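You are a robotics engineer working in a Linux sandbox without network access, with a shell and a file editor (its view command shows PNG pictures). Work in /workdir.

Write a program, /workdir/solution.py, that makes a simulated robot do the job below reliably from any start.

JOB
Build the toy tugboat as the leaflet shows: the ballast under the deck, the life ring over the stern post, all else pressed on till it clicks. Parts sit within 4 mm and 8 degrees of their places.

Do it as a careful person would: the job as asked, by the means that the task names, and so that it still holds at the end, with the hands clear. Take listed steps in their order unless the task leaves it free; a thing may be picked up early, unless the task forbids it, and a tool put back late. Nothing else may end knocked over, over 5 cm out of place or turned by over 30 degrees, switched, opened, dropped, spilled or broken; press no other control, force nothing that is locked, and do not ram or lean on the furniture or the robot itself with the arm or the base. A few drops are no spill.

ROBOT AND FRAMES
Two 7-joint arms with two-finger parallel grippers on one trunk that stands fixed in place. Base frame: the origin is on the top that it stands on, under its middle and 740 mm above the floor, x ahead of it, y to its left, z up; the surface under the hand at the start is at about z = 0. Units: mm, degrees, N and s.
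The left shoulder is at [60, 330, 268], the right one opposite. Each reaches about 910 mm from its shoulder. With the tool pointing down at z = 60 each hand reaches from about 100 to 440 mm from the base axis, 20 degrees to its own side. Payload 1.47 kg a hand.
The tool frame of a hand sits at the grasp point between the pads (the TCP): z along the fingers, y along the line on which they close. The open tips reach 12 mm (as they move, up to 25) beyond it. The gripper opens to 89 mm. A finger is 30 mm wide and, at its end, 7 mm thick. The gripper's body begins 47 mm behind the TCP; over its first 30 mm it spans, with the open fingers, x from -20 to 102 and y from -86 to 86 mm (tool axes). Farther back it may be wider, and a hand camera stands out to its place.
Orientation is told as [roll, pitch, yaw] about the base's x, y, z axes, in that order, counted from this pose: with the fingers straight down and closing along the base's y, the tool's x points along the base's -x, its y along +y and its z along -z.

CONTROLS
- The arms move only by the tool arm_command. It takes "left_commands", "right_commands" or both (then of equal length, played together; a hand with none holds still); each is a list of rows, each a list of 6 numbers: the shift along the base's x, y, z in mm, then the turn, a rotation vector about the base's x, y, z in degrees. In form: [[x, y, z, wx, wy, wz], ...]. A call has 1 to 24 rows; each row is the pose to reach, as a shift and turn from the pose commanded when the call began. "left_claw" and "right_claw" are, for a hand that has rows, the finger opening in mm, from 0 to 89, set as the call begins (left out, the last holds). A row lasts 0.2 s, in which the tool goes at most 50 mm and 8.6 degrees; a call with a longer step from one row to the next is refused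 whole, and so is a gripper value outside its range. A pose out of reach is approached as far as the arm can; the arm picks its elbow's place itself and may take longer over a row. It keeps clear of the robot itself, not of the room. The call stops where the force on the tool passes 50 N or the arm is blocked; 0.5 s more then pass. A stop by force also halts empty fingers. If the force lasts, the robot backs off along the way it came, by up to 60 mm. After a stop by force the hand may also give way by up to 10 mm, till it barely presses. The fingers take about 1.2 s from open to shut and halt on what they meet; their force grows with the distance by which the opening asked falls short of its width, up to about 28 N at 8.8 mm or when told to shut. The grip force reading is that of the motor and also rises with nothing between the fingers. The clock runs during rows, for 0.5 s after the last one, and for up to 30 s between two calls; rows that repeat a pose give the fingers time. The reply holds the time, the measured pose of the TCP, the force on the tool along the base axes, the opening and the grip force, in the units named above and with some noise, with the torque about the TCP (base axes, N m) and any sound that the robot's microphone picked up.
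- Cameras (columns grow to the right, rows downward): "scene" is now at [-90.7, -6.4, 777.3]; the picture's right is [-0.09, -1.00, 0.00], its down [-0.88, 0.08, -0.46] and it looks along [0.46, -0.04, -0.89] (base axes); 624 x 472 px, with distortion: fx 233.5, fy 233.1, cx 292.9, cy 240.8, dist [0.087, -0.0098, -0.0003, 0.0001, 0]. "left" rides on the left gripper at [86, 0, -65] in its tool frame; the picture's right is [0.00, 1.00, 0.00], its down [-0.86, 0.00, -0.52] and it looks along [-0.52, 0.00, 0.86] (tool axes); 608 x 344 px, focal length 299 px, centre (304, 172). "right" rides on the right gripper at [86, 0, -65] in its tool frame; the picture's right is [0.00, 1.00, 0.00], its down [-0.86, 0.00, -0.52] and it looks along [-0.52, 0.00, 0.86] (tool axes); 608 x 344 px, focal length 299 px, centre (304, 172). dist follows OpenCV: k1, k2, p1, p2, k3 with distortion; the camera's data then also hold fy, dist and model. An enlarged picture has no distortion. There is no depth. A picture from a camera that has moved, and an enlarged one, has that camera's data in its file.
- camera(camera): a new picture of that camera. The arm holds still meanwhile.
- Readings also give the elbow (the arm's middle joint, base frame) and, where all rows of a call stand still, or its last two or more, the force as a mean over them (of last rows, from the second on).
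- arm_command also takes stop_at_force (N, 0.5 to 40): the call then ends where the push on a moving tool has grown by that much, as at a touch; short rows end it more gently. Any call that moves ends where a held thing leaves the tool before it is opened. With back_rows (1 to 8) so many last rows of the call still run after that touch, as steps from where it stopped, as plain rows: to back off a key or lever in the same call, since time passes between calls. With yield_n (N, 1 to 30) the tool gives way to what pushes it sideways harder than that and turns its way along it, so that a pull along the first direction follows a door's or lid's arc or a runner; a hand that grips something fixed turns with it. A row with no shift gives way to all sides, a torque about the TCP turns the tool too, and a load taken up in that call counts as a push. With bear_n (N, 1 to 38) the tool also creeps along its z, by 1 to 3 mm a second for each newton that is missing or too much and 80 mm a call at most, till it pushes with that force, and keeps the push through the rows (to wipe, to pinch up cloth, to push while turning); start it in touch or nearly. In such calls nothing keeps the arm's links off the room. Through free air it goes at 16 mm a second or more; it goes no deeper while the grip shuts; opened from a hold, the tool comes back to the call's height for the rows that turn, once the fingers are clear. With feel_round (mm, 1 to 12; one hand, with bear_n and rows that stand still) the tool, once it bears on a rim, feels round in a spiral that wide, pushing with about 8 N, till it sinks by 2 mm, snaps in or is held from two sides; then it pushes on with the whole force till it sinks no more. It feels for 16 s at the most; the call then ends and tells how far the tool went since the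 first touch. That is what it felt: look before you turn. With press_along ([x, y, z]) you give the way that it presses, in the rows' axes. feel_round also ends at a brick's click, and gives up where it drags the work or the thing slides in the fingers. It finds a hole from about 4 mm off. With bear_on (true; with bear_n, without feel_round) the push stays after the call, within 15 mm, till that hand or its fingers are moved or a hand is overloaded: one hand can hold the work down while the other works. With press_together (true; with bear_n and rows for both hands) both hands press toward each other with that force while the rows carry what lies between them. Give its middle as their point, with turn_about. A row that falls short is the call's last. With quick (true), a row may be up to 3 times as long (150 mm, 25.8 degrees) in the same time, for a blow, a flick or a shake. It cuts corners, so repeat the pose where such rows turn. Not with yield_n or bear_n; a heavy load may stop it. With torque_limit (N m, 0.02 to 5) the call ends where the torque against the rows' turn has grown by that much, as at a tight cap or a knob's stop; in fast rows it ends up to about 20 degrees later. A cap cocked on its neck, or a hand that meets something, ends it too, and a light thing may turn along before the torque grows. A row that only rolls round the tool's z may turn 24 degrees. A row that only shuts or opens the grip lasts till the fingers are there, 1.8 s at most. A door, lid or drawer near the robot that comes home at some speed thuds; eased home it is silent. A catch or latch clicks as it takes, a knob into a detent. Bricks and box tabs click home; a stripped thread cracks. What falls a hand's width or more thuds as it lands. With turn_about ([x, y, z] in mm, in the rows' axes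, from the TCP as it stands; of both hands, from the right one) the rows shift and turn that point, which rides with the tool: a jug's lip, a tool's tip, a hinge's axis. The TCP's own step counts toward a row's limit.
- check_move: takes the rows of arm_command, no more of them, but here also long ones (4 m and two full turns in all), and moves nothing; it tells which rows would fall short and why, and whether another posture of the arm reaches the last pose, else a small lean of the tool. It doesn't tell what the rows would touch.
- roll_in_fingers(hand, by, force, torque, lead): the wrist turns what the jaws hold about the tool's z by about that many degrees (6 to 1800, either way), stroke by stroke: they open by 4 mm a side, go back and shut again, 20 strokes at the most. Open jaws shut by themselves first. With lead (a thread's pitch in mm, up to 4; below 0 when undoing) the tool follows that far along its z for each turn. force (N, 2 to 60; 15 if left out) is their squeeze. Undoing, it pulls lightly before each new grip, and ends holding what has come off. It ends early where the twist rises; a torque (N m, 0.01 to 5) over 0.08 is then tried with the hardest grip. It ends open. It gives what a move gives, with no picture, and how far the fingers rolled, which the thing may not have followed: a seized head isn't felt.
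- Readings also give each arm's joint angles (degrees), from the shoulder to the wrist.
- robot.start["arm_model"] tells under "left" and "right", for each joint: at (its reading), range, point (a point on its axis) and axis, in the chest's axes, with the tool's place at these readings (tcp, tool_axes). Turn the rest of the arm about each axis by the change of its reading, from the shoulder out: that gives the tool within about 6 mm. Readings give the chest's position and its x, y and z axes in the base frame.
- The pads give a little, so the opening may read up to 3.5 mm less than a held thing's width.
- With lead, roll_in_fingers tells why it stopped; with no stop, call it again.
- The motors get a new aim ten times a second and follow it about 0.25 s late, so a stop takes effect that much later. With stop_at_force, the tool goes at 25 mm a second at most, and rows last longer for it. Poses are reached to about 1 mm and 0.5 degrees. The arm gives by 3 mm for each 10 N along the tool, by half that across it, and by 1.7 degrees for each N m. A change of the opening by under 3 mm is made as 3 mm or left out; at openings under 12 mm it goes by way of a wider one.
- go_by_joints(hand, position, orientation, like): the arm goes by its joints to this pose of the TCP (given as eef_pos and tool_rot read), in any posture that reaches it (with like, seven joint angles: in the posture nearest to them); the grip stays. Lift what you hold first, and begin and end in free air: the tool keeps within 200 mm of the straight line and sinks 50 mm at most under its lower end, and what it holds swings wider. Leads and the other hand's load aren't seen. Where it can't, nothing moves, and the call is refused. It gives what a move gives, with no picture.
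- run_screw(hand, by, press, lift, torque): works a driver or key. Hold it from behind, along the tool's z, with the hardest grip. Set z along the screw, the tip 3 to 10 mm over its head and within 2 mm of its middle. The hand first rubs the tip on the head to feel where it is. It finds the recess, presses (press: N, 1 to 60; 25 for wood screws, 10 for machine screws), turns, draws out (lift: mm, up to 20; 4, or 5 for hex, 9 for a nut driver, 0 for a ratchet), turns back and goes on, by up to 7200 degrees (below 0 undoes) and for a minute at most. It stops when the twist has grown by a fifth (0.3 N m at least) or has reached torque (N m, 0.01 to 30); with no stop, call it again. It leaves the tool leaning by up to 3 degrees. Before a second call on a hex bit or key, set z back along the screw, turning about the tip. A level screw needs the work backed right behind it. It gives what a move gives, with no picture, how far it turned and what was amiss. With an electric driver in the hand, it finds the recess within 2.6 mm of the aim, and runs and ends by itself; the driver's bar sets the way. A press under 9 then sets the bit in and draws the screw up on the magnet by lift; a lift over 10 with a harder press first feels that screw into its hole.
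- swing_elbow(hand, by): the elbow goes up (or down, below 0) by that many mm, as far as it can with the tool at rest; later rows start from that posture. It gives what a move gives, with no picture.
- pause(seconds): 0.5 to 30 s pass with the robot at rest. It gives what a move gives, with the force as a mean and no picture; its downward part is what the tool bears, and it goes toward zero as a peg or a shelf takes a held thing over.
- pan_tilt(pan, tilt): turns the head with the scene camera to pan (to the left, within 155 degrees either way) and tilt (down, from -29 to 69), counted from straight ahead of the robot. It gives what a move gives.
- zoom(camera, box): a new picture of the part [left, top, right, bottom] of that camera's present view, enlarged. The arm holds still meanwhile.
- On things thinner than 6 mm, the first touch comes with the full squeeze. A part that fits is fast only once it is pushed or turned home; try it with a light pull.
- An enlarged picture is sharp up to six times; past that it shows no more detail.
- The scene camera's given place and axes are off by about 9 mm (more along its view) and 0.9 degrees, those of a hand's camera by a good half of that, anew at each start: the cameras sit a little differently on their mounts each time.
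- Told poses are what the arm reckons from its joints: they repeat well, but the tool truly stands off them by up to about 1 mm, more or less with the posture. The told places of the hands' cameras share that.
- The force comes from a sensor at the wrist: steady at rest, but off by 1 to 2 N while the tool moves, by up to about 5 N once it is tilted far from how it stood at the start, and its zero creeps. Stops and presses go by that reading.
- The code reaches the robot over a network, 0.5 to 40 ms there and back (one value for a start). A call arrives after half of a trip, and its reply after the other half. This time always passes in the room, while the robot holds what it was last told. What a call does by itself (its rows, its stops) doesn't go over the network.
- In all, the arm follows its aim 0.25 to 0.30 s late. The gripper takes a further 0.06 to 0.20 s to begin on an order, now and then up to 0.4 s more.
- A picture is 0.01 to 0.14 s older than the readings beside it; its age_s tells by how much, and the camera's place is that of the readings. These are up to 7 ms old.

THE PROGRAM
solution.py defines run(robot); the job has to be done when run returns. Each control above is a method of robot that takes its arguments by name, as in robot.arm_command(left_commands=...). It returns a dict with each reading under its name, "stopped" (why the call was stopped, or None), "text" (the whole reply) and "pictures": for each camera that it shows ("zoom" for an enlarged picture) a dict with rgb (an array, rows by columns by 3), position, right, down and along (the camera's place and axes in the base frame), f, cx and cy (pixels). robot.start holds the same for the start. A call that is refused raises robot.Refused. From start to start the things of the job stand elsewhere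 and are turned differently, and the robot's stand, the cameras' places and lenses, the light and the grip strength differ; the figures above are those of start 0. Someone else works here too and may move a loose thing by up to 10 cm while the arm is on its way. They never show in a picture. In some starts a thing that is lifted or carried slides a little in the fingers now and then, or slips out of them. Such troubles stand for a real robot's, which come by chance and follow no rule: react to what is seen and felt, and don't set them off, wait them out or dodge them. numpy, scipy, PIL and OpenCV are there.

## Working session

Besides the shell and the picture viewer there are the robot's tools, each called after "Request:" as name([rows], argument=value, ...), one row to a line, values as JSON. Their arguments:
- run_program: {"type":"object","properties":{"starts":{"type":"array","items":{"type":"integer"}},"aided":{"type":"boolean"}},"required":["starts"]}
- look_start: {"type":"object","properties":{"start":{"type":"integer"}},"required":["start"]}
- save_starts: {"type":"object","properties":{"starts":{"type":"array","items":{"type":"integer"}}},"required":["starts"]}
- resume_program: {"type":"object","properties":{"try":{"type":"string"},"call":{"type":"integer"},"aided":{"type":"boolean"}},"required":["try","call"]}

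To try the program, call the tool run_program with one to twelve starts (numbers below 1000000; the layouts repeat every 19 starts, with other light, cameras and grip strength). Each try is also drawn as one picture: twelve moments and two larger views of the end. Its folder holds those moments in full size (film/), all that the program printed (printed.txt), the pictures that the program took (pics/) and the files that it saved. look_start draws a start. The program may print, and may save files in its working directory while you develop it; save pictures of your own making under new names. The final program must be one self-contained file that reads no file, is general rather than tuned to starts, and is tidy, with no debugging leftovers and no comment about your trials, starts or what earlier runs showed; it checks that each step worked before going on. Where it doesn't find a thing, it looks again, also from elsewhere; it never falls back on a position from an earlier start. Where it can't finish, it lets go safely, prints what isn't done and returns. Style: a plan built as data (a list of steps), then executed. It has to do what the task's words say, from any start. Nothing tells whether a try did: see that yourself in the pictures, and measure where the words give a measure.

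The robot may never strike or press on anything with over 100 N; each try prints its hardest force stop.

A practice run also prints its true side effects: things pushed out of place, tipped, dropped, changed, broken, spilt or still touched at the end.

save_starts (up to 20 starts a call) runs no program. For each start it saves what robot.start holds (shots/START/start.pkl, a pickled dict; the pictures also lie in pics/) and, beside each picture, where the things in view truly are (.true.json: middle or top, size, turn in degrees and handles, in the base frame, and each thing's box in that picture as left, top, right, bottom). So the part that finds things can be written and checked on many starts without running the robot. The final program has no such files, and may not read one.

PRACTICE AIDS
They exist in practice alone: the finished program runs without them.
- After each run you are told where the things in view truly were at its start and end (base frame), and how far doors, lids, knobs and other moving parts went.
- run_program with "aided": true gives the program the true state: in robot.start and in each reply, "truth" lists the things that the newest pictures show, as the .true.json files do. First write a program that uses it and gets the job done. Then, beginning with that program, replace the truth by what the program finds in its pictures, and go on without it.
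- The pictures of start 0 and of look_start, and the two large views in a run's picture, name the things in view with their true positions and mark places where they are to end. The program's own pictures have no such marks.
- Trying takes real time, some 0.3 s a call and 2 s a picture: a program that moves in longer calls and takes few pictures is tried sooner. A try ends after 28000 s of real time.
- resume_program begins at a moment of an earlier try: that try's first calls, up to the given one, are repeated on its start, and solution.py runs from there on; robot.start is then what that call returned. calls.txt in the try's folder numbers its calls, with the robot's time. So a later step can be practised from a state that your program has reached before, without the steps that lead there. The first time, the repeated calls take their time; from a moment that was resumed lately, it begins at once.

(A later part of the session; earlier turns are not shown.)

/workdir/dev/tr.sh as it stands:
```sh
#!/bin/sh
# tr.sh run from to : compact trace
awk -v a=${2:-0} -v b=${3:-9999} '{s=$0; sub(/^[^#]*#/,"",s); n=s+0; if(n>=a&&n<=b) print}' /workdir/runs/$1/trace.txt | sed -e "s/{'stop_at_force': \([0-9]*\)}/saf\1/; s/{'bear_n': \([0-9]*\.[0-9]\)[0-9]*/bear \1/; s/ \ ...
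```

Request:
run_program(starts=[9,95,78,100,102,106,110,111,113], aided=true)

```text
start 9: the program ran to its end; ended at 658 s after 479 calls; force stops 0; side effects: none; picture: runs/026_start9/film.png
truly, at the start (base frame, mm): tugboat hull middle [217.0, -81.0, 33.0], turned 76.0 degrees; ballast block middle [202.0, 268.0, 13.0], turned -93.0 degrees; life ring middle [198.0, 191.0, 9.0], turned -93.0 degrees; tugboat deck middle [278.0, 200.0, 15.0], turned -93.0 degrees; tugboat cabin middle [290.0, -318.0, 20.0], turned -90.0 degrees; wheelhouse middle [290.0, -392.0, 19.0], turned -90.0 degrees; wheelhouse roof middle [290.0, -464.0, 13.0], turned -90.0 degrees; roof lamp middle [208.0, -462.0, 15.0], turned -90.0 degrees; tugboat funnel middle [208.0, -318.0, 29.0], turned -90.0 degrees; funnel top middle [208.0, -390.0, 11.0], turned -90.0 degrees; toy sailor middle [195.0, 131.0, 22.0], turned -93.0 degrees; tugboat leaflet middle [475.0, -162.0, 133.0], turned -95.0 degrees; deck tray middle [240.0, 201.0, 6.0], turned -93.0 degrees
truly, at the end (base frame, mm): tugboat hull middle [213.0, -82.0, 33.0], turned 76.0 degrees; life ring middle [197.0, -145.0, 50.0], turned -113.0 degrees; tugboat deck middle [212.0, -85.0, 47.0], turned 76.0 degrees; tugboat cabin middle [215.0, -72.0, 61.0], turned -104.0 degrees; wheelhouse middle [215.0, -72.0, 86.0], turned 76.0 degrees; wheelhouse roof middle [215.0, -72.0, 104.0], turned 76.0 degrees; roof lamp middle [215.0, -72.0, 117.0], turned 16.0 degrees; tugboat funnel middle [205.0, -115.0, 70.0], turned -28.0 degrees; funnel top middle [205.0, -115.0, 94.0], turned 25.0 degrees; toy sailor middle [226.0, -27.0, 63.0], turned 75.0 degrees; yellow t-shirt middle [309.0, 449.0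, 42.0], its own corners (two of the hem, then the upper outer ends) [[309.0, 523.0, 5.0], [323.0, 450.0, 5.0], [216.0, 396.0, 5.0], [394.0, 499.0, 5.0]], the middle of its top edge [300.0, 370.0, 11.0], 19% lying open
[658 #479] The tugboat is built.

start 95: the program ran to its end; ended at 558 s after 414 calls; force stops 0; side effects: none; picture: runs/026_start95/film.png
truly, at the start (base frame, mm): tugboat hull middle [209.0, -58.0, 33.0], turned -85.0 degrees; ballast block middle [194.0, 264.0, 13.0], turned -83.0 degrees; life ring middle [203.0, 188.0, 9.0], turned -83.0 degrees; tugboat deck middle [281.0, 210.0, 15.0], turned -83.0 degrees; tugboat cabin middle [281.0, -298.0, 20.0], turned -92.0 degrees; wheelhouse middle [278.0, -372.0, 19.0], turned -92.0 degrees; wheelhouse roof middle [276.0, -444.0, 13.0], turned -92.0 degrees; roof lamp middle [194.0, -439.0, 15.0], turned -92.0 degrees; tugboat funnel middle [199.0, -295.0, 29.0], turned -92.0 degrees; funnel top middle [196.0, -367.0, 11.0], turned -92.0 degrees; toy sailor middle [211.0, 128.0, 22.0], turned -83.0 degrees; tugboat leaflet middle [482.0, -39.0, 133.0], turned -98.0 degrees; deck tray middle [244.0, 205.0, 6.0], turned -83.0 degrees
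truly, at the end (base frame, mm): tugboat hull middle [205.0, -61.0, 33.0], turned -86.0 degrees; life ring middle [201.0, 4.0, 50.0], turned -80.0 degrees; tugboat deck middle [205.0, -58.0, 47.0], turned -86.0 degrees; tugboat cabin middle [206.0, -71.0, 61.0], turned -86.0 degrees; wheelhouse middle [206.0, -71.0, 86.0], turned 94.0 degrees; wheelhouse roof middle [206.0, -71.0, 104.0], turned 94.0 degrees; roof lamp middle [206.0, -71.0, 117.0], turned 17.0 degrees; tugboat funnel middle [203.0, -28.0, 70.0], turned -43.0 degrees; funnel top middle [203.0, -28.0, 94.0], turned 31.0 degrees; toy sailor middle [209.0, -117.0, 63.0], turned -87.0 degrees; yellow t-shirt middle [309.0, 450.0, 42.0], its own corners (two of the hem, then the upper outer ends) [[309.0, 523.0, 5.0], [323.0, 450.0, 5.0], [215.0, 396.0, 5.0], [394.0, 499.0, 5.0]], the middle of its top edge [300.0, 370.0, 11.0], 19% lying open; small washing basket middle [310.0, 450.0, 43.0], turned -180.0 degrees
[558 #414] The tugboat is built.

start 78: the program ran to its end; ended at 518 s after 432 calls; force stops 0; side effects: none; picture: runs/026_start78/film.png
truly, at the start (base frame, mm): tugboat hull middle [194.0, -60.0, 33.0], turned 8.0 degrees; ballast block middle [205.0, 312.0, 13.0], turned -92.0 degrees; life ring middle [203.0, 235.0, 9.0], turned -92.0 degrees; tugboat deck middle [283.0, 245.0, 15.0], turned -92.0 degrees; tugboat cabin middle [283.0, -198.0, 20.0], turned -97.0 degrees; wheelhouse middle [274.0, -271.0, 19.0], turned -97.0 degrees; wheelhouse roof middle [266.0, -343.0, 13.0], turned -97.0 degrees; roof lamp middle [185.0, -331.0, 15.0], turned -97.0 degrees; tugboat funnel middle [201.0, -188.0, 29.0], turned -97.0 degrees; funnel top middle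 [193.0, -259.0, 11.0], turned -97.0 degrees; toy sailor middle [201.0, 175.0, 22.0], turned -92.0 degrees; tugboat leaflet middle [496.0, 70.0, 133.0], turned -92.0 degrees; cabin tray middle [235.0, -264.0, 6.0], turned -97.0 degrees; deck tray middle [245.0, 246.0, 6.0], turned -92.0 degrees
truly, at the end (base frame, mm): tugboat hull middle [192.0, -58.0, 33.0], turned 10.0 degrees; life ring middle [127.0, -70.0, 50.0], turned -68.0 degrees; tugboat deck middle [190.0, -59.0, 47.0], turned 10.0 degrees; tugboat cabin middle [202.0, -57.0, 61.0], turned 10.0 degrees; wheelhouse middle [202.0, -57.0, 86.0], turned -170.0 degrees; wheelhouse roof middle [202.0, -57.0, 104.0], turned -170.0 degrees; roof lamp middle [202.0, -57.0, 117.0], turned -28.0 degrees; tugboat funnel middle [159.0, -64.0, 70.0], turned -102.0 degrees; funnel top middle [159.0, -64.0, 94.0], turned -72.0 degrees; toy sailor middle [248.0, -49.0, 63.0], turned 8.0 degrees; yellow t-shirt middle [309.0, 550.0, 42.0], its own corners (two of the hem, then the upper outer ends) [[309.0, 623.0, 5.0], [323.0, 550.0, 5.0], [215.0, 496.0, 5.0], [394.0, 599.0, 5.0]], the middle of its top edge [300.0, 470.0, 11.0], 19% lying open; small washing basket middle [310.0, 550.0, 43.0], turned -180.0 degrees
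[518 #432] The tugboat is built.

start 100: the program ran to its end; ended at 526 s after 402 calls; force stops 0; side effects: none; picture: runs/026_start100/film.png
truly, at the start (base frame, mm): tugboat hull middle [305.0, 139.0, 33.0], turned 116.0 degrees; ballast block middle [601.0, 454.0, 13.0], turned -131.0 degrees; life ring middle [551.0, 396.0, 9.0], turned -131.0 degrees; tugboat deck middle [620.0, 353.0, 15.0], turned -131.0 degrees; tugboat cabin middle [263.0, -6.0, 20.0], turned -135.0 degrees; wheelhouse middle [211.0, -58.0, 19.0], turned -135.0 degrees; wheelhouse roof middle [160.0, -109.0, 13.0], turned -135.0 degrees; roof lamp middle [103.0, -50.0, 15.0], turned -135.0 degrees; tugboat funnel middle [205.0, 52.0, 29.0], turned -135.0 degrees; funnel top middle [154.0, 1.0, 11.0], turned -135.0 degrees; toy sailor middle [511.0, 351.0, 22.0], turned -131.0 degrees; tugboat leaflet middle [608.0, 79.0, 133.0], turned -131.0 degrees; deck tray middle [590.0, 377.0, 6.0], turned -131.0 degrees; cabin tray middle [184.0, -28.0, 6.0], turned -135.0 degrees
truly, at the end (base frame, mm): tugboat hull middle [298.0, 144.0, 33.0], turned 117.0 degrees; life ring middle [328.0, 85.0, 50.0], turned 166.0 degrees; tugboat deck middle [299.0, 141.0, 47.0], turned 117.0 degrees; tugboat cabin middle [294.0, 153.0, 61.0], turned -63.0 degrees; wheelhouse middle [294.0, 153.0, 86.0], turned -63.0 degrees; wheelhouse roof middle [294.0, 153.0, 104.0], turned -63.0 degrees; roof lamp middle [294.0, 153.0, 117.0], turned -123.0 degrees; tugboat funnel middle [313.0, 113.0, 70.0], turned -109.0 degrees; funnel top middle [313.0, 113.0, 94.0], turned -103.0 degrees; toy sailor middle [273.0, 194.0, 63.0], turned 116.0 degrees
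[526 #402] The tugboat is built.

start 102: the program ran to its end; ended at 535 s after 411 calls; force stops 0; side effects: none; picture: runs/026_start102/film.png
truly, at the start (base frame, mm): tugboat hull middle [267.0, -94.0, 33.0], turned -173.0 degrees; ballast block middle [259.0, 285.0, 13.0], turned -98.0 degrees; life ring middle [248.0, 209.0, 9.0], turned -98.0 degrees; tugboat deck middle [329.0, 211.0, 15.0], turned -98.0 degrees; tugboat cabin middle [331.0, -267.0, 20.0], turned -89.0 degrees; wheelhouse middle [332.0, -341.0, 19.0], turned -89.0 degrees; wheelhouse roof middle [333.0, -413.0, 13.0], turned -89.0 degrees; roof lamp middle [251.0, -412.0, 15.0], turned -89.0 degrees; tugboat funnel middle [249.0, -268.0, 29.0], turned -89.0 degrees; funnel top middle [250.0, -340.0, 11.0], turned -89.0 degrees; toy sailor middle [240.0, 150.0, 22.0], turned -98.0 degrees; tugboat leaflet middle [532.0, -163.0, 133.0], turned -90.0 degrees; cabin tray middle [292.0, -340.0, 6.0], turned -89.0 degrees; deck tray middle [292.0, 215.0, 6.0], turned -98.0 degrees
truly, at the end (base frame, mm): tugboat hull middle [265.0, -101.0, 33.0], turned -173.0 degrees; life ring middle [330.0, -92.0, 50.0], turned -152.0 degrees; tugboat deck middle [268.0, -100.0, 47.0], turned -173.0 degrees; tugboat cabin middle [255.0, -102.0, 61.0], turned -173.0 degrees; wheelhouse middle [255.0, -102.0, 86.0], turned 7.0 degrees; wheelhouse roof middle [255.0, -102.0, 104.0], turned 7.0 degrees; roof lamp middle [255.0, -102.0, 117.0], turned -8.0 degrees; tugboat funnel middle [298.0, -96.0, 70.0], turned -52.0 degrees; funnel top middle [298.0, -96.0, 94.0], turned -37.0 degrees; toy sailor middle [209.0, -107.0, 63.0], turned -174.0 degrees; yellow t-shirt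 middle [359.0, 500.0, 42.0], its own corners (two of the hem, then the upper outer ends) [[359.0, 573.0, 5.0], [373.0, 500.0, 5.0], [265.0, 446.0, 5.0], [444.0, 549.0, 5.0]], the middle of its top edge [350.0, 420.0, 11.0], 19% lying open; small washing basket middle [360.0, 500.0, 43.0], turned -180.0 degrees
[535 #411] The tugboat is built.

start 106: the program ran to its end; ended at 521 s after 386 calls; force stops 0; side effects: none; picture: runs/026_start106/film.png
truly, at the start (base frame, mm): tugboat hull middle [393.0, 206.0, 33.0], turned -140.0 degrees; ballast block middle [625.0, 466.0, 13.0], turned -143.0 degrees; life ring middle [563.0, 419.0, 9.0], turned -143.0 degrees; tugboat deck middle [622.0, 364.0, 15.0], turned -143.0 degrees; tugboat cabin middle [263.0, -6.0, 20.0], turned -135.0 degrees; wheelhouse middle [211.0, -58.0, 19.0], turned -135.0 degrees; wheelhouse roof middle [160.0, -109.0, 13.0], turned -135.0 degrees; roof lamp middle [103.0, -50.0, 15.0], turned -135.0 degrees; tugboat funnel middle [205.0, 52.0, 29.0], turned -135.0 degrees; funnel top middle [154.0, 1.0, 11.0], turned -135.0 degrees; toy sailor middle [516.0, 383.0, 22.0], turned -143.0 degrees; tugboat leaflet middle [592.0, 43.0, 133.0], turned -131.0 degrees; deck tray middle [598.0, 393.0, 6.0], turned -143.0 degrees; cabin tray middle [184.0, -28.0, 6.0], turned -135.0 degrees
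truly, at the end (base frame, mm): tugboat hull middle [386.0, 209.0, 33.0], turned -136.0 degrees; life ring middle [434.0, 254.0, 50.0], turned -69.0 degrees; tugboat deck middle [388.0, 211.0, 47.0], turned -136.0 degrees; tugboat cabin middle [379.0, 202.0, 61.0], turned 44.0 degrees; wheelhouse middle [379.0, 202.0, 86.0], turned 44.0 degrees; wheelhouse roof middle [379.0, 202.0, 104.0], turned 44.0 degrees; roof lamp middle [379.0, 202.0, 117.0], turned -106.0 degrees; tugboat funnel middle [411.0, 233.0, 70.0], turned -91.0 degrees; funnel top middle [411.0, 233.0, 94.0], turned -77.0 degrees; toy sailor middle [346.0, 171.0, 63.0], turned -137.0 degrees
[521 #386] The tugboat is built.

start 110: the program ran to its end; ended at 566 s after 430 calls; force stops 0; side effects: none; picture: runs/026_start110/film.png
truly, at the start (base frame, mm): tugboat hull middle [245.0, 212.0, 33.0], turned -145.0 degrees; ballast block middle [244.0, 502.0, 13.0], turned -85.0 degrees; life ring middle [251.0, 426.0, 9.0], turned -85.0 degrees; tugboat deck middle [329.0, 445.0, 15.0], turned -85.0 degrees; tugboat cabin middle [335.0, -70.0, 20.0], turned -91.0 degrees; wheelhouse middle [333.0, -144.0, 19.0], turned -91.0 degrees; wheelhouse roof middle [331.0, -216.0, 13.0], turned -91.0 degrees; tugboat funnel middle [253.0, -68.0, 29.0], turned -91.0 degrees; funnel top middle [251.0, -140.0, 11.0], turned -91.0 degrees; toy sailor middle [256.0, 366.0, 22.0], turned -85.0 degrees; tugboat leaflet middle [536.0, 214.0, 133.0], turned -93.0 degrees; cabin tray middle [293.0, -141.0, 6.0], turned -91.0 degrees; yellow t-shirt middle [359.0, 700.0, 42.0], its own corners (two of the hem, then the upper outer ends) [[358.0, 773.0, 5.0], [373.0, 700.0, 5.0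], [265.0, 646.0, 5.0], [444.0, 749.0, 5.0]], the middle of its top edge [350.0, 620.0, 11.0], 19% lying open; small washing basket middle [360.0, 700.0, 43.0], turned -180.0 degrees
truly, at the end (base frame, mm): tugboat hull middle [236.0, 214.0, 33.0], turned -143.0 degrees; life ring middle [289.0, 253.0, 50.0], turned -108.0 degrees; tugboat deck middle [239.0, 216.0, 47.0], turned -143.0 degrees; tugboat cabin middle [228.0, 208.0, 61.0], turned -143.0 degrees; wheelhouse middle [228.0, 208.0, 86.0], turned 37.0 degrees; wheelhouse roof middle [228.0, 208.0, 104.0], turned 37.0 degrees; roof lamp middle [228.0, 208.0, 117.0], turned -39.0 degrees; tugboat funnel middle [263.0, 235.0, 70.0], turned -54.0 degrees; funnel top middle [263.0, 235.0, 94.0], turned -38.0 degrees; toy sailor middle [191.0, 180.0, 63.0], turned -145.0 degrees; yellow t-shirt middle [359.0, 700.0, 42.0], its own corners (two of the hem, then the upper outer ends) [[358.0, 773.0, 5.0], [373.0, 700.0, 5.0], [265.0, 646.0, 5.0], [444.0, 749.0, 5.0]], the middle of its top edge [350.0, 620.0, 11.0], 19% lying open; small washing basket middle [360.0, 700.0, 43.0], turned -180.0 degrees
[566 #430] Maybe not done: the wheelhouse didn't show on its seat.

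start 111: the program ran to its end; ended at 639 s after 458 calls; force stops 0; side effects: none; picture: runs/026_start111/film.png
truly, at the start (base frame, mm): tugboat hull middle [192.0, 73.0, 33.0], turned -109.0 degrees; ballast block middle [214.0, 417.0, 13.0], turned -100.0 degrees; life ring middle [200.0, 342.0, 9.0], turned -100.0 degrees; tugboat deck middle [281.0, 340.0, 15.0], turned -100.0 degrees; tugboat cabin middle [293.0, -109.0, 20.0], turned -93.0 degrees; wheelhouse middle [289.0, -183.0, 19.0], turned -93.0 degrees; wheelhouse roof middle [285.0, -255.0, 13.0], turned -93.0 degrees; roof lamp middle [204.0, -249.0, 15.0], turned -93.0 degrees; tugboat funnel middle [211.0, -105.0, 29.0], turned -93.0 degrees; funnel top middle [207.0, -177.0, 11.0], turned -93.0 degrees; toy sailor middle [190.0, 282.0, 22.0], turned -100.0 degrees; yellow t-shirt middle [309.0, 649.0, 42.0], its own corners (two of the hem, then the upper outer ends) [[309.0, 723.0, 5.0], [323.0, 650.0, 5.0], [216.0, 596.0, 5.0], [394.0, 699.0, 5.0]], the middle of its top edge [300.0, 570.0, 11.0], 19% lying open; small washing basket middle [310.0, 650.0, 43.0], turned 180.0 degrees; tugboat leaflet middle [505.0, 90.0, 133.0], turned -90.0 degrees; cabin tray middle [249.0, -179.0, 6.0], turned -93.0 degrees; deck tray middle [244.0, 346.0, 6.0], turned -100.0 degrees
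truly, at the end (base frame, mm): tugboat hull middle [189.0, 73.0, 33.0], turned -107.0 degrees; life ring middle [209.0, 137.0, 50.0], turned -30.0 degrees; tugboat deck middle [190.0, 76.0, 47.0], turned -107.0 degrees; tugboat cabin middle [186.0, 63.0, 61.0], turned -107.0 degrees; wheelhouse middle [186.0, 63.0, 86.0], turned -107.0 degrees; wheelhouse roof middle [186.0, 63.0, 104.0], turned -107.0 degrees; roof lamp middle [186.0, 63.0, 117.0], turned -50.0 degrees; tugboat funnel middle [199.0, 105.0, 70.0], turned -79.0 degrees; funnel top middle [199.0, 105.0, 94.0], turned -80.0 degrees; toy sailor middle [173.0, 19.0, 63.0], turned -107.0 degrees; yellow t-shirt middle [309.0, 649.0, 42.0], its own corners (two of the hem, then the upper outer ends) [[309.0, 723.0, 5.0], [323.0, 650.0, 5.0], [216.0, 596.0, 5.0], [394.0, 699.0, 5.0]], the middle of its top edge [300.0, 570.0, 11.0], 19% lying open; small washing basket middle [310.0, 650.0, 43.0], turned 180.0 degrees
[639 #458] The tugboat is built.

start 113: the program ran to its end; ended at 568 s after 414 calls; force stops 0; side effects: none; picture: runs/026_start113/film.png
truly, at the start (base frame, mm): tugboat hull middle [251.0, -114.0, 33.0], turned 0.0 degrees; ballast block middle [252.0, 272.0, 13.0], turned -92.0 degrees; life ring middle [249.0, 195.0, 9.0], turned -92.0 degrees; tugboat deck middle [330.0, 205.0, 15.0], turned -92.0 degrees; tugboat cabin middle [314.0, -267.0, 20.0], turned -85.0 degrees; wheelhouse middle [321.0, -341.0, 19.0], turned -85.0 degrees; wheelhouse roof middle [327.0, -412.0, 13.0], turned -85.0 degrees; roof lamp middle [245.0, -418.0, 15.0], turned -85.0 degrees; tugboat funnel middle [232.0, -274.0, 29.0], turned -85.0 degrees; funnel top middle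 [239.0, -346.0, 11.0], turned -85.0 degrees; toy sailor middle [247.0, 135.0, 22.0], turned -92.0 degrees; tugboat leaflet middle [541.0, 12.0, 133.0], turned -88.0 degrees; deck tray middle [292.0, 206.0, 6.0], turned -92.0 degrees
truly, at the end (base frame, mm): tugboat hull middle [250.0, -117.0, 33.0], turned 1.0 degrees; life ring middle [184.0, -118.0, 50.0], turned -152.0 degrees; tugboat deck middle [247.0, -117.0, 47.0], turned 1.0 degrees; tugboat cabin middle [260.0, -117.0, 61.0], turned -179.0 degrees; wheelhouse middle [260.0, -117.0, 86.0], turned 0.0 degrees; wheelhouse roof middle [260.0, -117.0, 104.0], turned 0.0 degrees; roof lamp middle [260.0, -117.0, 117.0], turned -10.0 degrees; tugboat funnel middle [216.0, -118.0, 70.0], turned -40.0 degrees; funnel top middle [216.0, -118.0, 94.0], turned -24.0 degrees; toy sailor middle [306.0, -116.0, 63.0], turned 0.0 degrees; yellow t-shirt middle [359.0, 500.0, 42.0], its own corners (two of the hem, then the upper outer ends) [[359.0, 573.0, 5.0], [373.0, 500.0, 5.0], [265.0, 446.0, 5.0], [444.0, 549.0, 5.0]], the middle of its top edge [350.0, 420.0, 11.0], 19% lying open; small washing basket middle [360.0, 500.0, 43.0], turned -180.0 degrees
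[568 #414] The tugboat is built.
```

```bash
cd /workdir && python3 dev/sum.py 026 | cut -c1-420; grep -h "inspect" runs/026_start110/trace.txt | tr -d "'" | cut -c1-400; grep -h "peak MB\|end, real" runs/026*/trace.txt | sed 's/.*\] //' | tr '\n' ' '; grep -h calibrate runs/026_start9*/trace.txt | cut -c1-170
```

```text
026_start9 658.4s ball:L<#83 ballast slipped out of fingers.>XL deck:Lbb! funn:Rb! cabi:L<#211 cabin needs another grasp.>R~bbb! sail:gggL(2)b! life:R ftop:Rbb! whee:R(-2)~bb! roof:RbbbTbbb! lamp:Rb! 
026_start78 517.8s ball:L deck:Lbbb! funn:Lb! cabi:Lb! sail:gL(-3)~b! life:L ftop:Rbb! whee:R~bb! roof:R<#366 roof needs another grasp.>Rbb! lamp:R~b! 
026_start95 558.2s ball:L deck:Lbb! funn:R~bb! cabi:R<#168 cabin needs another grasp.>RbbbTbbb! sail:gggR(-2)~b! life:R ftop:Rb! whee:R(-2)~bb! roof:Rbbb! lamp:Rb! 
026_start100 525.8s ball:L deck:Lb! funn:Lbbb! cabi:LbbbTbbb! sail:gggL(-2)~~b! life:L ftop:Lbb! whee:Lbbb! roof:L(-5)bb! lamp:Lb! 
026_start102 534.6s ball:L deck:Lbb! funn:Rb! cabi:R<#163 cabin needs another grasp.>R(-3)~bb! sail:gggR~b! life:R ftop:RbbbTbb! whee:R(-2)~bbb! roof:Rbb! lamp:Rbbb! 
026_start106 521.2s ball:L deck:Lbbb! funn:Lbb! cabi:L~bb! sail:gggL~(2)b! life:L ftop:Lb! whee:L~bb! roof:Lbbb! lamp:Lb! 
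026_start110 566.0s ball:L deck:Lbb! funn:Lb! cabi:R<#162 cabin needs another grasp.>RbbbTbbb! sail:ggL~b! life:L(-2) ftop:LbbbTbb! whee:L~bbb! roof:Lbbb! lamp:Lb! <#430 Maybe not done: wheelhouse didn't show on its seat.>
026_start111 638.6s ball:L<#83 ballast slipped out of fingers.>XL<#116 ballast slipped out of fingers.>XL deck:L(-5)b! funn:Lb! cabi:L~~~b! sail:ggL~~b! life:L ftop:Lb! whee:L(-2)~bb! roof:Lbbb! lamp:Rb! 
026_start113 567.9s ball:R deck:Lbb! funn:Rb! cabi:R<#169 cabin needs another grasp.>R~b! sail:gggL(-2)~~b! life:R ftop:R~b! whee:R<#324 wheelhouse needs another grasp.>Rbb! roof:Rb! lamp:Rb! 
[ 560.6 #427] inspect [(deck, 0.98, 0.3), (funnel, 0.93, 0.0), (cabin, 0.96, 0.1), (sailor, 0.79, 0.3), (life ring, 0.96, 0.6), (funnel top, 0.98, 0.3), (wheelhouse, 0.0, 3.7), (roof, 0.98, 0.3), (lamp, 0.97, 0.2), (wheelhouse, 0.0, 1.4), (wheelhouse, 0.0, 0.0)]
end, real 1553 peak MB 228 end, real 1582 peak MB 229 end, real 1613 peak MB 227 end, real 1707 peak MB 228 end, real 1859 peak MB 258 end, real 1631 peak MB 228 end, real 1684 peak MB 228 end, real 2013 peak MB 257 end, real 1697 peak MB 225 [  64.5 #51] calibrate right [215.89 -83.13   0.    76.1    0.  ] 0.91 [ 1.19 12.05  7.59 -0.04 -0.11 -0.23] ([217.0, -81.0, 33.0], 76.0, 0)
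[  91.7 #68] calibrate left [215.03 -82.59   0.    76.05   0.  ] 0.94 [-1.07 -2.22  7.65  0.1  -0.42 -0.33] ([217.0, -81.0, 33.0], 76.0, 0)
[  66.7 #52] calibrate right [209.14 -57.73  -0.   -85.21   0.  ] 0.94 [  4.25  -1.41 -20.42  -0.21  -0.39  -1.04] ([209.0, -58.0, 33.0], -85.0, 0)
[  96.6 #69] calibrate left [209.27 -55.62  -0.   -85.27   0.  ] 0.92 [-10.61  -0.93  -3.62  -0.59   0.01   0.14] ([209.0, -58.0, 33.0], -85.0, 0)
```

View /workdir/runs/026_start110/film.png

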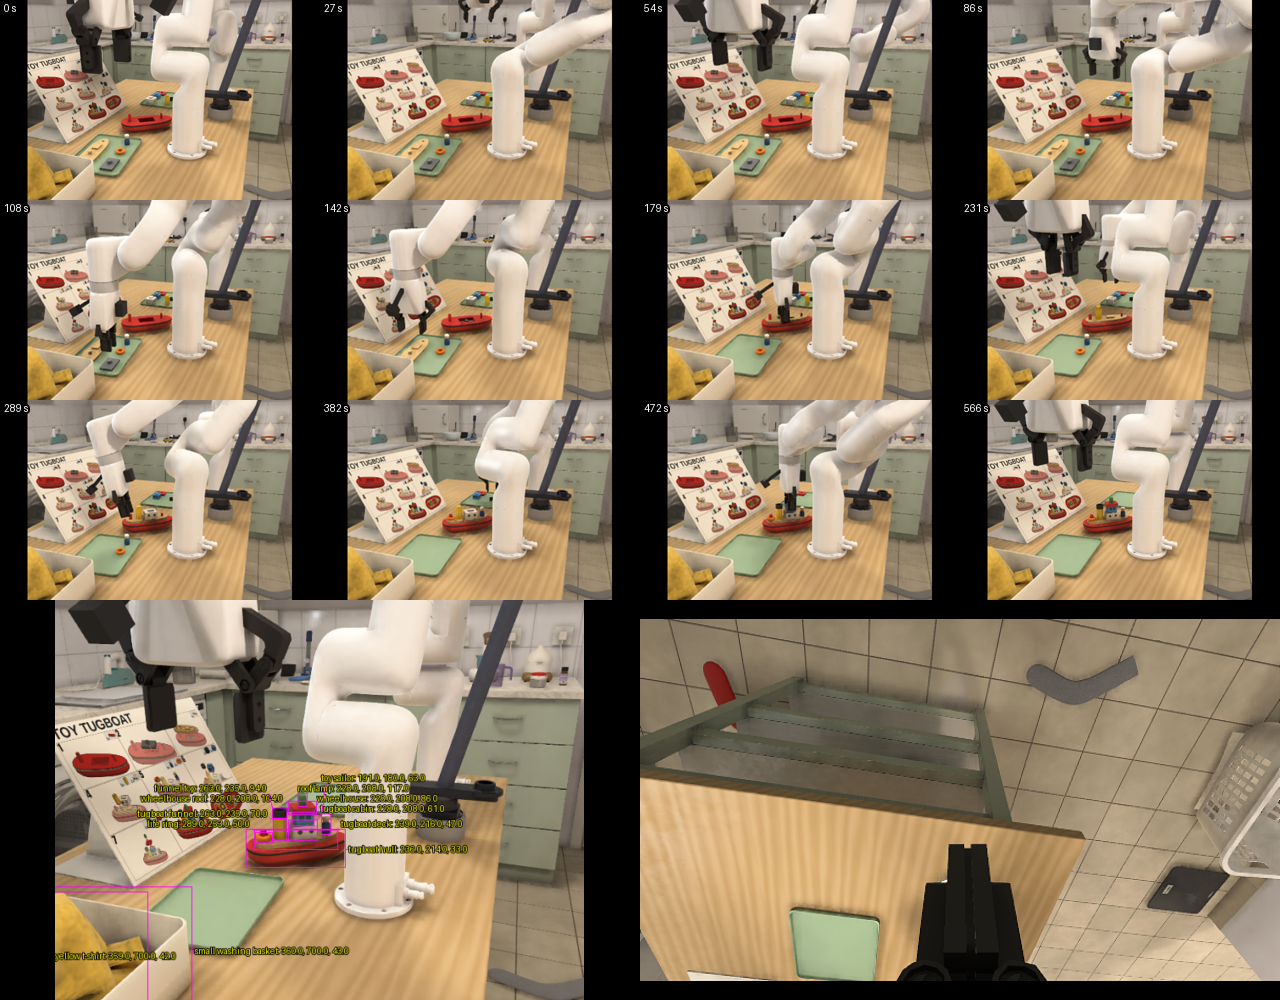

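```bash
cd /workdir && W=190 dev/tr.sh 026_start9 69 125; echo; W=190 dev/tr.sh 026_start111 69 160
```

```text
[91.7 #70] == ballast left [155 -23 41 23 14 0.] w 14 top 169.0
[99.8 #72] at left [155 -23 102 23 14 -0.] [18 -48 -1 175 4 66 16.]
[99.8 #74] locate ballast [201.69 268.38 4.2 87.11 0] 0.98 ([202, 268, 13], -93, 0)
[110.5 #80] held ballast [202.01 268.55 88.55] [0.85, 0.82] gap 13.9
[111.3 #82] left {} stopped in row 1 (left hand): the held thing left the tool; the commanded pose is now the measured one [204.9 268.5 106.7] F [-0.2 0.3 -0.2] gap 0.0 ['stopped in row 1 (l
[113.8 #83] PRINT Setback: the ballast slipped out of the fingers.
[115.7 #85] at left [153 -24 262 46 -15 0.] [14 -86 15 163 6 91 39.]
[117.9 #87] notice ballast[198 264 4 105 0.]
[130.1 #89] at left [155 -27 139 -59 -0 -0.] [36 -77 -12 179 -11 77 -50.]
[132.9 #93] at left [157 -26 140 0 0 -0.] [23 -75 3 179 3 76 -2.]
[135.6 #97] at left [155 -24 140 59 0 0.] [10 -77 16 179 16 79 44.]
[135.6 #99] examine ballast lead [198 264 13.] -> [198.9 263.1 13.4] [103.6 0] 0.93 3 ([200, 263, 13], -76, 0)
[155.9 #102] at left [380 80 351 0 0 0.] [-12 -35 -49 114 -26 90 25.]
[158.0 #103] unwound left [-12 -35 -49 114 -26 90 25.] [-77 -19 -2 116 -1 83 1.]
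[158.0 #104] cannot right 10 right: row 9, 10 (row 9: the arm would meet the other arm; short by 62.0 mm and 3.0 degrees; no clear posture reaches the last pose from here; it do
[158.0 #105] cannot right 10 right: row 9, 10 (row 9: the arm would meet the other arm; short by 53.0 mm and 2.0 degrees; no clear posture reaches the last pose from here; it do
[158.0 #106] cannot right 10 right: row 9, 10 (row 9: the arm would meet the other arm; short by 53.0 mm and 2.0 degrees; no clear posture reaches the last pose from here; it do
[158.0 #107] cannot right 10 right: row 9, 10 (row 9: the arm would meet the other arm; short by 62.0 mm and 3.0 degrees; no clear posture reaches the last pose from here; it do
[158.0 #108] cannot right 10 right: row 9, 10 (row 9: the arm would meet the other arm; short by 53.0 mm and 2.0 degrees; no clear posture reaches the last pose from here; it do
[158.0 #109] cannot right 10 right: row 9, 10 (row 9: the arm would meet the other arm; short by 53.0 mm and 2.0 degrees; no clear posture reaches the last pose from here; it do
[158.0 #111] == ballast left [156 -25 41 39 14 -0.] w 14 top 350.0
[165.3 #114] elbow left [-22 -61 43 173 40 80 -3.] [1 -51 18 175 21 69 14.] 0.4 1.3
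[165.3 #114] at left [156 -25 102 39 14 -0.] [1 -51 18 175 21 69 14.]
[165.3 #116] locate ballast [199.33 263.49 4.2 103.56 0] 0.99 ([200, 263, 13], -76, 0)
[176.0 #122] held ballast [199.96 263.45 105.38] [0.88, 0.79] gap 13.9
[180.0 #125] at left [441 -69 121 54 14 -0.] [18 14 48 124 1 56 50.]
[180.0 #125] insert ballast [442 -69 53 54 14 -0.] [18 14 48 124 1 56 50.]

[101.3 #69] at left [286 -61 169 103 -0 -0.] [30 -38 29 157 21 60 86.]
[101.3 #70] calibrate left [193.21 73.5 -0 -108.53 0] 0.97 [0.48 -0.6 -2.9 -0.51 0.18 0.61] ([192, 73, 33], -109, 0)
[101.3 #70] notice funnel top[208 -177 4 0 0.] roof[286 -255 4 90 0.] wheelhouse[289 -183 4 90 0.] lamp[203 -251 4 0 0.] funnel[210 -107 4 0 0.] ballast[214 417 4 75 0.] sailor[189 284 4 0 0
[101.3 #72] == ballast left [179 29 41 -44 14 0.] w 14 top 169.0
[110.9 #74] at left [179 29 101 -44 14 0.] [6 -47 -29 172 -30 68 -12.]
[110.9 #76] locate ballast [215.68 416.47 4.2 79.83 0] 0.97 ([214, 417, 13], -100, 0)
[121.6 #82] left {} stopped in row 3 (left hand): the held thing left the tool; the commanded pose is now the measured one [218.5 415.7 101.6] F [0 -0.3 0.3] gap 0.0 ['stopped in row 3 (left
[124.1 #83] not held ballast [216.02 416.36 81.5] [0.87, 0.86] gap 13.9
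[124.1 #83] PRINT Setback: the ballast slipped out of the fingers.
[126.9 #86] at left [174 29 262 0 -15 0.] [-10 -86 -9 165 -13 87 16.]
[128.9 #88] notice ballast[214 418 4 90 0.]
[140.5 #91] elbow left [5 -74 -36 174 -35 79 -29.] [-19 -66 -11 176 -11 69 -50.] 0.4 1.3
[140.5 #91] at left [180 28 140 -59 0 -0.] [-19 -66 -11 176 -11 69 -50.]
[143.3 #95] at left [183 30 140 0 0 0.] [-32 -64 3 176 3 68 -2.]
[146.7 #99] at left [179 31 140 73 0 -0.] [-49 -68 20 176 19 72 57.]
[146.7 #101] examine ballast lead [214 418 13.] -> [214.6 418.2 13.4] [82.7 0] 0.97 3 ([214, 418, 13], -97, 0)
[146.7 #103] == ballast left [180 29 40 -22 7 0.] w 14 top 140.0
[167.3 #105] at left [180 30 100 -22 7 0.] [-29 -49 2 176 -1 59 -19.]
[167.3 #107] locate ballast [215.77 418.08 4.2 82.25 0] 0.99 ([214, 418, 13], -97, 0)
[177.4 #113] held ballast [215.9 417.97 83.2] [0.92, 0.79] gap 13.9
[178.2 #115] left {} stopped in row 1 (left hand): the held thing left the tool; the commanded pose is now the measured one [217.6 418.4 105.5] F [-0.2 0 0.1] gap 0.0 ['stopped in row 1 (lef
[180.7 #116] PRINT Setback: the ballast slipped out of the fingers.
[182.4 #118] at left [175 29 262 0 -15 0.] [-34 -85 2 165 3 85 -4.]
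[184.6 #120] notice ballast[213 418 4 90 0.]
[194.4 #122] at left [179 29 140 -59 0 0.] [-17 -66 -13 176 -13 70 -49.]
[197.0 #126] at left [180 30 139 -0 -0 0.] [-30 -65 0 176 0 68 -1.]
[200.1 #130] at left [178 31 140 74 -0 -0.] [-47 -68 18 176 17 72 59.]
[200.1 #132] examine ballast lead [213 418 13.] -> [213.8 417.6 13.4] [90.5 0] 0.98 3 ([213, 418, 13], -89, 0)
[200.1 #134] == ballast left [179 30 40 -14 7 0.] w 14 top 140.0
[214.2 #136] at left [179 30 101 -14 7 0.] [-29 -49 1 176 -1 60 -12.]
[214.2 #138] locate ballast [214.25 417.92 4.2 90.42 0] 0.99 ([213, 418, 13], -89, 0)
[224.1 #144] held ballast [214.77 418.43 91.67] [0.9, 0.82] gap 13.9
[231.5 #148] at left [288 -63 123 -122 7 -0.] [61 -30 6 164 -5 43 -115.]
[231.5 #148] insert ballast [288 -63 52 -122 7 0.] [61 -30 6 164 -5 43 -115.]
[231.5 #149] slip ballast [-0.01 1.12 -0.97 -0.44 -0 -0.82] 0.95
[231.5 #150] hull [193.01 73.21 -108.4] [0.98] ([192, 73, 33], -109, 0)
[234.5 #153] slip ballast [-0 0 -0.19 0 -0 0.05] 0.92
[234.5 #153] hull [192.79 73.35 -108.39] [0.98] ([192, 73, 33], -109, 0)
[234.5 #153] offset ballast [0.5 -0.2 29.3]
[244.2 #156] left saf3 stop [189.8 73.6 52.6] F [-0.3 -0.3 0.3] gap 13.9
[244.2 #157] slip ballast [-0 -0 0.11 -0 0.01 -2.23] 0.92
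[244.2 #157] hull [192.3 73.41 -108.47] [1] ([192, 73, 33], -108, 0)
[244.2 #157] offset ballast [-0.5 -0.2 -0.8]
[246.7 #160] hull [192.77 73.17 -108.33] [0.99] ([192, 73, 33], -108, 0)
[246.7 #160] seat ballast [0.57 -0.39 -0 0 -0 -0.09] 0.78 ([192, 75, 25], 72, 0)
[246.7 #160] MOUNTED ballast
```

```bash
cd /workdir && for d in runs/01[89]* runs/020* runs/021* runs/023* runs/026*; do [ -f $d/trace.txt ] || continue; echo "$(basename $d) $(grep -m1 '== ballast' $d/trace.txt | sed 's/.*ballast//; s/  */ /g') $(grep -m1 'held ballast' $d/trace.txt | sed 's/.*gap/gap/') | $(grep -m2 'slip ballast' $d/trace.txt | sed 's/.*ballast//; s/  */ /g' | tr '\n' ' ') $(grep -c 'INJECT drop ballast' $d/trace.txt) $(grep -c 'ballast slipped' $d/trace.txt)"; done | sed 's/\. / /g; s/\[ /[/g; s/-0 /0 /g' | cut -c1-170
```

```text
018_start38  left [152 -26 43 41 28 0.] w 14 top 169.0 gap 14.0 |  [0.17 3.33 -1.19 0.31 0.95 -1.84] 0.87  [0 0 -0.08 0 0 -0.37] 0.88  0 0
018_start39   |  0 0
018_start40  left [149 -8 42 8 14 0.] w 14 top 168.0 gap 14.0 |  [-0.35 2.34 -1.75 1.08 0.9 -3.65] 0.94  [0 0 0.02 0 0 -0.11] 0.92  0 0
018_start41  left [163 -22 43 7 28 -0.] w 14 top 169.0 gap 13.9 |  [0.16 2.01 -1.12 -1.07 0.41 -0.19] 0.97  [0 0 -0.15 0 0 0 ] 0.97  0 0
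018_start42  left [148 -24 43 9 28 -0.] w 14 top 169.0 gap 14.0 |  [0.07 0.76 -0.41 -1.36 0.49 -0.15] 0.99  [0 0 -0.1 0 0 -0.29] 0.91  0 0
018_start43  left [554 13 39 -58 0 0.] w 14 top 169.0 gap 14.0 |  [-0.06 1.22 -1.35 -0.44 0.02 -1.43] 0.94  [0 0 -0.08 0 0 -0.04] 0.93  0 0
018_start44  left [158 -21 43 6 28 -0.] w 14 top 169.0 gap 14.1 |  [0.16 1.63 -0.73 -1.47 0.27 0.25] 0.76  [0.04 1.49 -0.71 1.04 -0.12 -0.3 ] 0.96  0 0
018_start45  left [204 -13 41 -2 7 0.] w 14 top 169.0 gap 14.0 |  [0.11 1.47 -2.45 -0.56 -0.41 3.47] 0.98  [0 0 -0.02 0 0 0.02] 0.98  0 0
018_start52  left [158 -20 43 20 28 0.] w 14 top 168.0 gap 14.1 |  [0 2.49 -1.11 0.31 0.68 -1.29] 0.96  [0 0 -0.12 0 0 -0.33] 0.95  0 0
018_start54   |  0 0
018_start55  left [205 46 42 -46 14 0.] w 14 top 169.0 gap 14.1 |  [0.23 1.35 -0.75 0.68 0.23 -0.77] 0.97  [0 0 -0.03 0 0 0 ] 0.99  0 0
018_start56  right [632 72 39 -72 0 0.] w 14 top 350.0 gap 14.0 |  [0.2 0.85 -1.3 -0.4 0 0.16] 0.96  [0 0 -0.02 0 0 0.03] 0.97  0 0
019_start57  left [150 -26 43 11 28 -0.] w 14 top 169.0 gap 14.0 |  [0.07 1.62 -0.9 -1.46 0.43 -0.05] 0.93  [0 0 -0.15 0 0 0.2 ] 0.9  0 0
019_start58  left [584 14 39 -59 0 0.] w 14 top 169.0 gap 13.9 |  [0 0 0.39 0 0 -0.35] 0.94  [0 0 -0.13 0 0 0.13] 0.96  0 0
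019_start65  left [204 -13 41 13 7 0.] w 14 top 169.0 gap 13.9 |  [-0.12 1.67 -1.49 -0.34 0.14 -1.1 ] 0.97  [0 0 0.03 0 0 0 ] 0.97  0 0
019_start66  left [157 -24 43 24 28 0.] w 14 top 168.0 gap 14.0 |  [0.29 2.23 -1.11 -0.12 0.33 -0.62] 0.98  [0 0 -0.12 0 0 -0.34] 0.99  0 0
019_start67  left [178 -33 43 33 28 0.] w 14 top 169.0 gap 14.1 |  [0.08 1.85 -0.97 -0.44 0.63 -1.16] 0.96  [0 0 -0.13 0 0 -0.23] 0.93  0 0
019_start68  left [579 14 39 -59 0 0.] w 14 top 168.0 gap 14.1 |  [0.24 1.42 -1.52 -0.44 0 0.17] 0.91  [0 0 -0.05 0 0 0.04] 0.91  0 0
019_start69  left [577 15 39 -60 0 0.] w 14 top 169.0 gap 14.0 |  [0 0 -0.14 0 0 -0.09] 0.92  [0 0 -0.12 0 0 -0.02] 0.94  0 0
019_start70  left [526 10 39 -55 0 0.] w 14 top 169.0 gap 14.1 |  [0.03 1.1 -1.15 -0.57 0.01 -1 ] 0.97  [0 0 -0.03 0 0 -0.04] 0.97  0 0
019_start72  left [252 43 39 -43 0 0.] w 14 top 168.0 gap 13.9 |  [0 0 0.21 0 0.01 -1.3 ] 0.89  [0.09 1.03 -1.36 -0.2 0 0.63] 0.99  0 0
019_start73  left [178 29 43 -29 28 0.] w 14 top 169.0 gap 14.1 |  [0.02 1.62 -1.21 -1.73 -0.35 -0.19] 0.93  [0 0 -0.99 0 -0.01 -4.64] 0.96  0 1
019_start74  left [202 45 42 -45 14 0.] w 14 top 169.0 gap 14.1 |  [0.25 1.54 -1 -0.13 0.2 -0.62] 0.94  [0 0 -0.08 0 0 0.05] 0.94  0 0
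019_start75  left [201 -17 41 17 7 0.] w 14 top 169.0 gap 14.1 |  [-0.1 1.54 -1.18 -0.04 0.11 -0.9 ] 0.98  [0 0 0.03 0 0 -0.05] 0.98  0 0
020_start76  left [150 -27 43 12 28 -0.] w 14 top 168.0 gap 14.1 |  [0.03 1.67 -0.8 -0.97 0.35 -0.14] 0.99  [0 0 0.15 0 0 0.07] 0.96  0 0
020_start77  left [580 14 39 -59 0 0.] w 14 top 168.0 gap 13.9 |  [-0.21 -1.17 -1.41 0.35 0 0.14] 0.95  [0 0 -0.18 0 0 0.11] 0.95  1 1
020_start78  left [149 -8 42 8 14 0.] w 14 top 168.0 gap 14.0 |  [-0.18 1.83 -1.34 0.38 0.22 -0.93] 0.95  [0 0 -0.01 0 0 0.02] 0.93  0 0
020_start79  left [162 -22 43 7 28 -0.] w 14 top 169.0 gap 14.0 |  [0.19 1.88 -0.97 -1.16 0.31 0.01] 0.93  [-0.1 0.78 -0.72 -0.31 0 0.09] 0.98  0 1
020_start80  left [149 -25 43 10 28 -0.] w 14 top 168.0 gap 14.0 |  1 1
020_start81  left [555 13 39 -58 0 0.] w 14 top 168.0 gap 13.9 |  1 1
020_start84  left [205 -13 41 13 7 0.] w 14 top 169.0 gap 14.0 |  [0.07 1.1 -0.9 -0.42 0.12 -0.97] 0.95  [0 0 -0.05 0 0 0.03] 0.9  0 0
020_start91  left [251 43 39 -43 0 0.] w 14 top 169.0 gap 14.0 |  1 1
020_start92  left [177 28 43 -28 28 0.] w 14 top 168.0 gap 14.0 |  [-0.03 0.79 -0.91 -1.05 -0.15 -0.21] 0.99  [0 0 -0.11 0 0 0.34] 0.95  0 0
020_start93  left [206 45 42 -45 14 0.] w 14 top 169.0 gap 14.0 |  [0 0 -0.12 0 0 0 ] 0.96  [0 0 -0.09 0 0 0.01] 0.98  1 1
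021_start76  left [150 -27 43 27 28 0.] w 14 top 168.0 gap 14.1 |  [0.19 3.84 -1.23 1.86 0.84 -2.13] 0.88  [0 0 0.13 0 0 -0.18] 0.89  0 0
021_start77  left [581 14 39 -59 0 0.] w 14 top 169.0 gap 13.9 |  [0 0 0.06 0 0 -0.08] 0.93  [0 0 -0.13 0 0 -0.06] 0.94  1 1
021_start78  left [149 -8 43 -7 28 0.] w 14 top 169.0 gap 14.0 |  [0.03 0.66 -0.97 -1.08 0.24 0.09] 0.98  [0 0 0.01 0 0 -0.11] 0.97  0 0
021_start80  left [148 -24 43 24 28 0.] w 14 top 168.0 gap 14.0 |  [0 0 0.45 0 0 0 ] 0.95  [0 0 -0.08 0 0 -0.05] 0.94  1 1
021_start81  left [556 13 39 -58 0 0.] w 14 top 169.0 gap 13.9 |  [0 0 0.32 0 0 -1.18] 0.93  [0 0 -0.07 0 0 -0.04] 0.95  0 0
021_start84  right [646 72 39 -72 0 0.] w 14 top 351.0 gap 14.0 |  [0.19 0.64 -1.05 -0.5 0 0.2 ] 0.93  [0 0 -0.09 0 0 0.05] 0.91  0 0
021_start91  left [251 43 39 -43 0 0.] w 14 top 169.0 gap 14.0 |  [0.02 1.03 -0.93 -0.27 0.19 -1.47] 0.91  [0 0 -0.09 0 0 0 ] 0.92  1 1
021_start92  left [176 28 43 -28 28 0.] w 14 top 168.0 gap 13.7 |  [-0.01 1.37 -1.21 -0.93 -0.13 -0.17] 0.98  [0 0 -0.11 0 0 0.07] 0.92  0 0
021_start93  left [205 45 40 -45 7 0.] w 14 top 169.0 gap 14.0 |  [0 0 -0.04 0 0 0.02] 0.91  [0 0 -0.07 0 0 -0.02] 0.91  1 1
023_start76  left [152 -26 41 26 14 0.] w 14 top 169.0 gap 14.1 |  [-0.06 1.87 -1.06 0.64 0.31 -1.3 ] 0.99  [0 0 0.07 0 0 -0.01] 0.98  0 0
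023_start77  left [581 14 39 -59 0 0.] w 14 top 169.0 gap 13.9 |  [0 0 0.14 0 0 0.1 ] 0.89  [0 0 -0.11 0 0 -0.16] 0.89  1 1
023_start78  left [149 -8 41 8 14 0.] w 14 top 168.0 gap 14.0 |  [-0.16 1.94 -1.29 0.48 0.32 -1.02] 0.96  [0 0 -0.04 0 0 -0.06] 0.92  0 0
023_start80  left [150 -25 41 25 14 0.] w 14 top 170.0 gap 14.0 |  1 1
023_start84  right [644 72 39 -72 0 0.] w 14 top 351.0 gap 14.0 |  [0.25 0.94 -1.35 -0.28 0.01 0.27] 0.92  [0 0 -0.07 0 0 0.03] 0.91  0 0
023_start92  left [178 29 41 -44 14 0.] w 14 top 169.0 gap 14.0 |  [0.31 2.46 -1.55 0.22 -0.27 0.85] 0.96  [0 0 -0.16 0 0 0.01] 0.9  0 0
023_start93  left [206 45 40 -45 7 0.] w 14 top 169.0 gap 14.0 |  [0 0 0 0 0 0.03] 0.98  [0 0 -0.06 0 0 -0.05] 0.98  1 1
023_start95  left [152 -26 41 26 14 0.] w 14 top 169.0 gap 14.0 |  [0 0 -0.08 0 0 -0.3 ] 0.97  [0 0 -0.12 0 0 -0.02] 0.97  1 1
023_start96  left [583 14 39 -59 0 0.] w 14 top 169.0 gap 13.9 |  1 1
026_start100  left [556 13 39 -58 0 0.] w 14 top 169.0 gap 14.0 |  [-0.06 1.05 -1.2 -0.56 0.01 -1.13] 0.98  [0 0 -0.06 0 0 -0.02] 0.95  0 0
026_start102  left [207 -13 40 -2 7 0.] w 14 top 169.0 gap 14.0 |  [0.18 1.11 -0.9 -0.39 0.1 -0.74] 0.93  [0 0 -0.02 0 0 -0.03] 0.95  0 0
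026_start106  left [580 13 39 -58 0 0.] w 14 top 169.0 gap 13.9 |  [-0.14 1.08 -1.06 -0.11 0 -0.91] 0.99  [0 0 -0.11 0 0 -0.1 ] 0.98  0 0
026_start110  left [251 44 39 -44 0 0.] w 14 top 169.0 gap 14.1 |  [0.12 1.15 -1.11 -0.28 0 1.19] 0.98  [0 0 -0.1 0 0 -0.01] 0.96  0 0
026_start111  left [179 29 41 -44 14 0.] w 14 top 169.0 gap 13.9 |  [-0.01 1.12 -0.97 -0.44 0 -0.82] 0.95  [0 0 -0.19 0 0 0.05] 0.92  0 2
026_start113  right [631 72 39 -72 0 0.] w 14 top 350.0 gap 14.1 |  [0 0 -0.13 0 0 -0.01] 0.88  [0 0 -0.08 0 0 -0.09] 0.89  0 0
026_start78  left [149 -8 41 8 14 0.] w 14 top 168.0 gap 14.0 |  [-0.22 1.66 -1.26 0.05 0.2 -0.62] 0.93  [0 0 0.02 0 0 -0.01] 0.92  0 0
026_start9  left [155 -23 41 23 14 0.] w 14 top 169.0 gap 13.9 |  [0.03 1.53 -0.8 0.37 0.33 -1.38] 0.98  [0 0 -0.2 0 0 0.1] 0.97  0 1
026_start95  left [152 -26 41 26 14 0.] w 14 top 169.0 gap 14.0 |  [0 0 0.3 0 0 -1.36] 0.87  [0 0 -0.16 0 0 -0.11] 0.88  0 0
```

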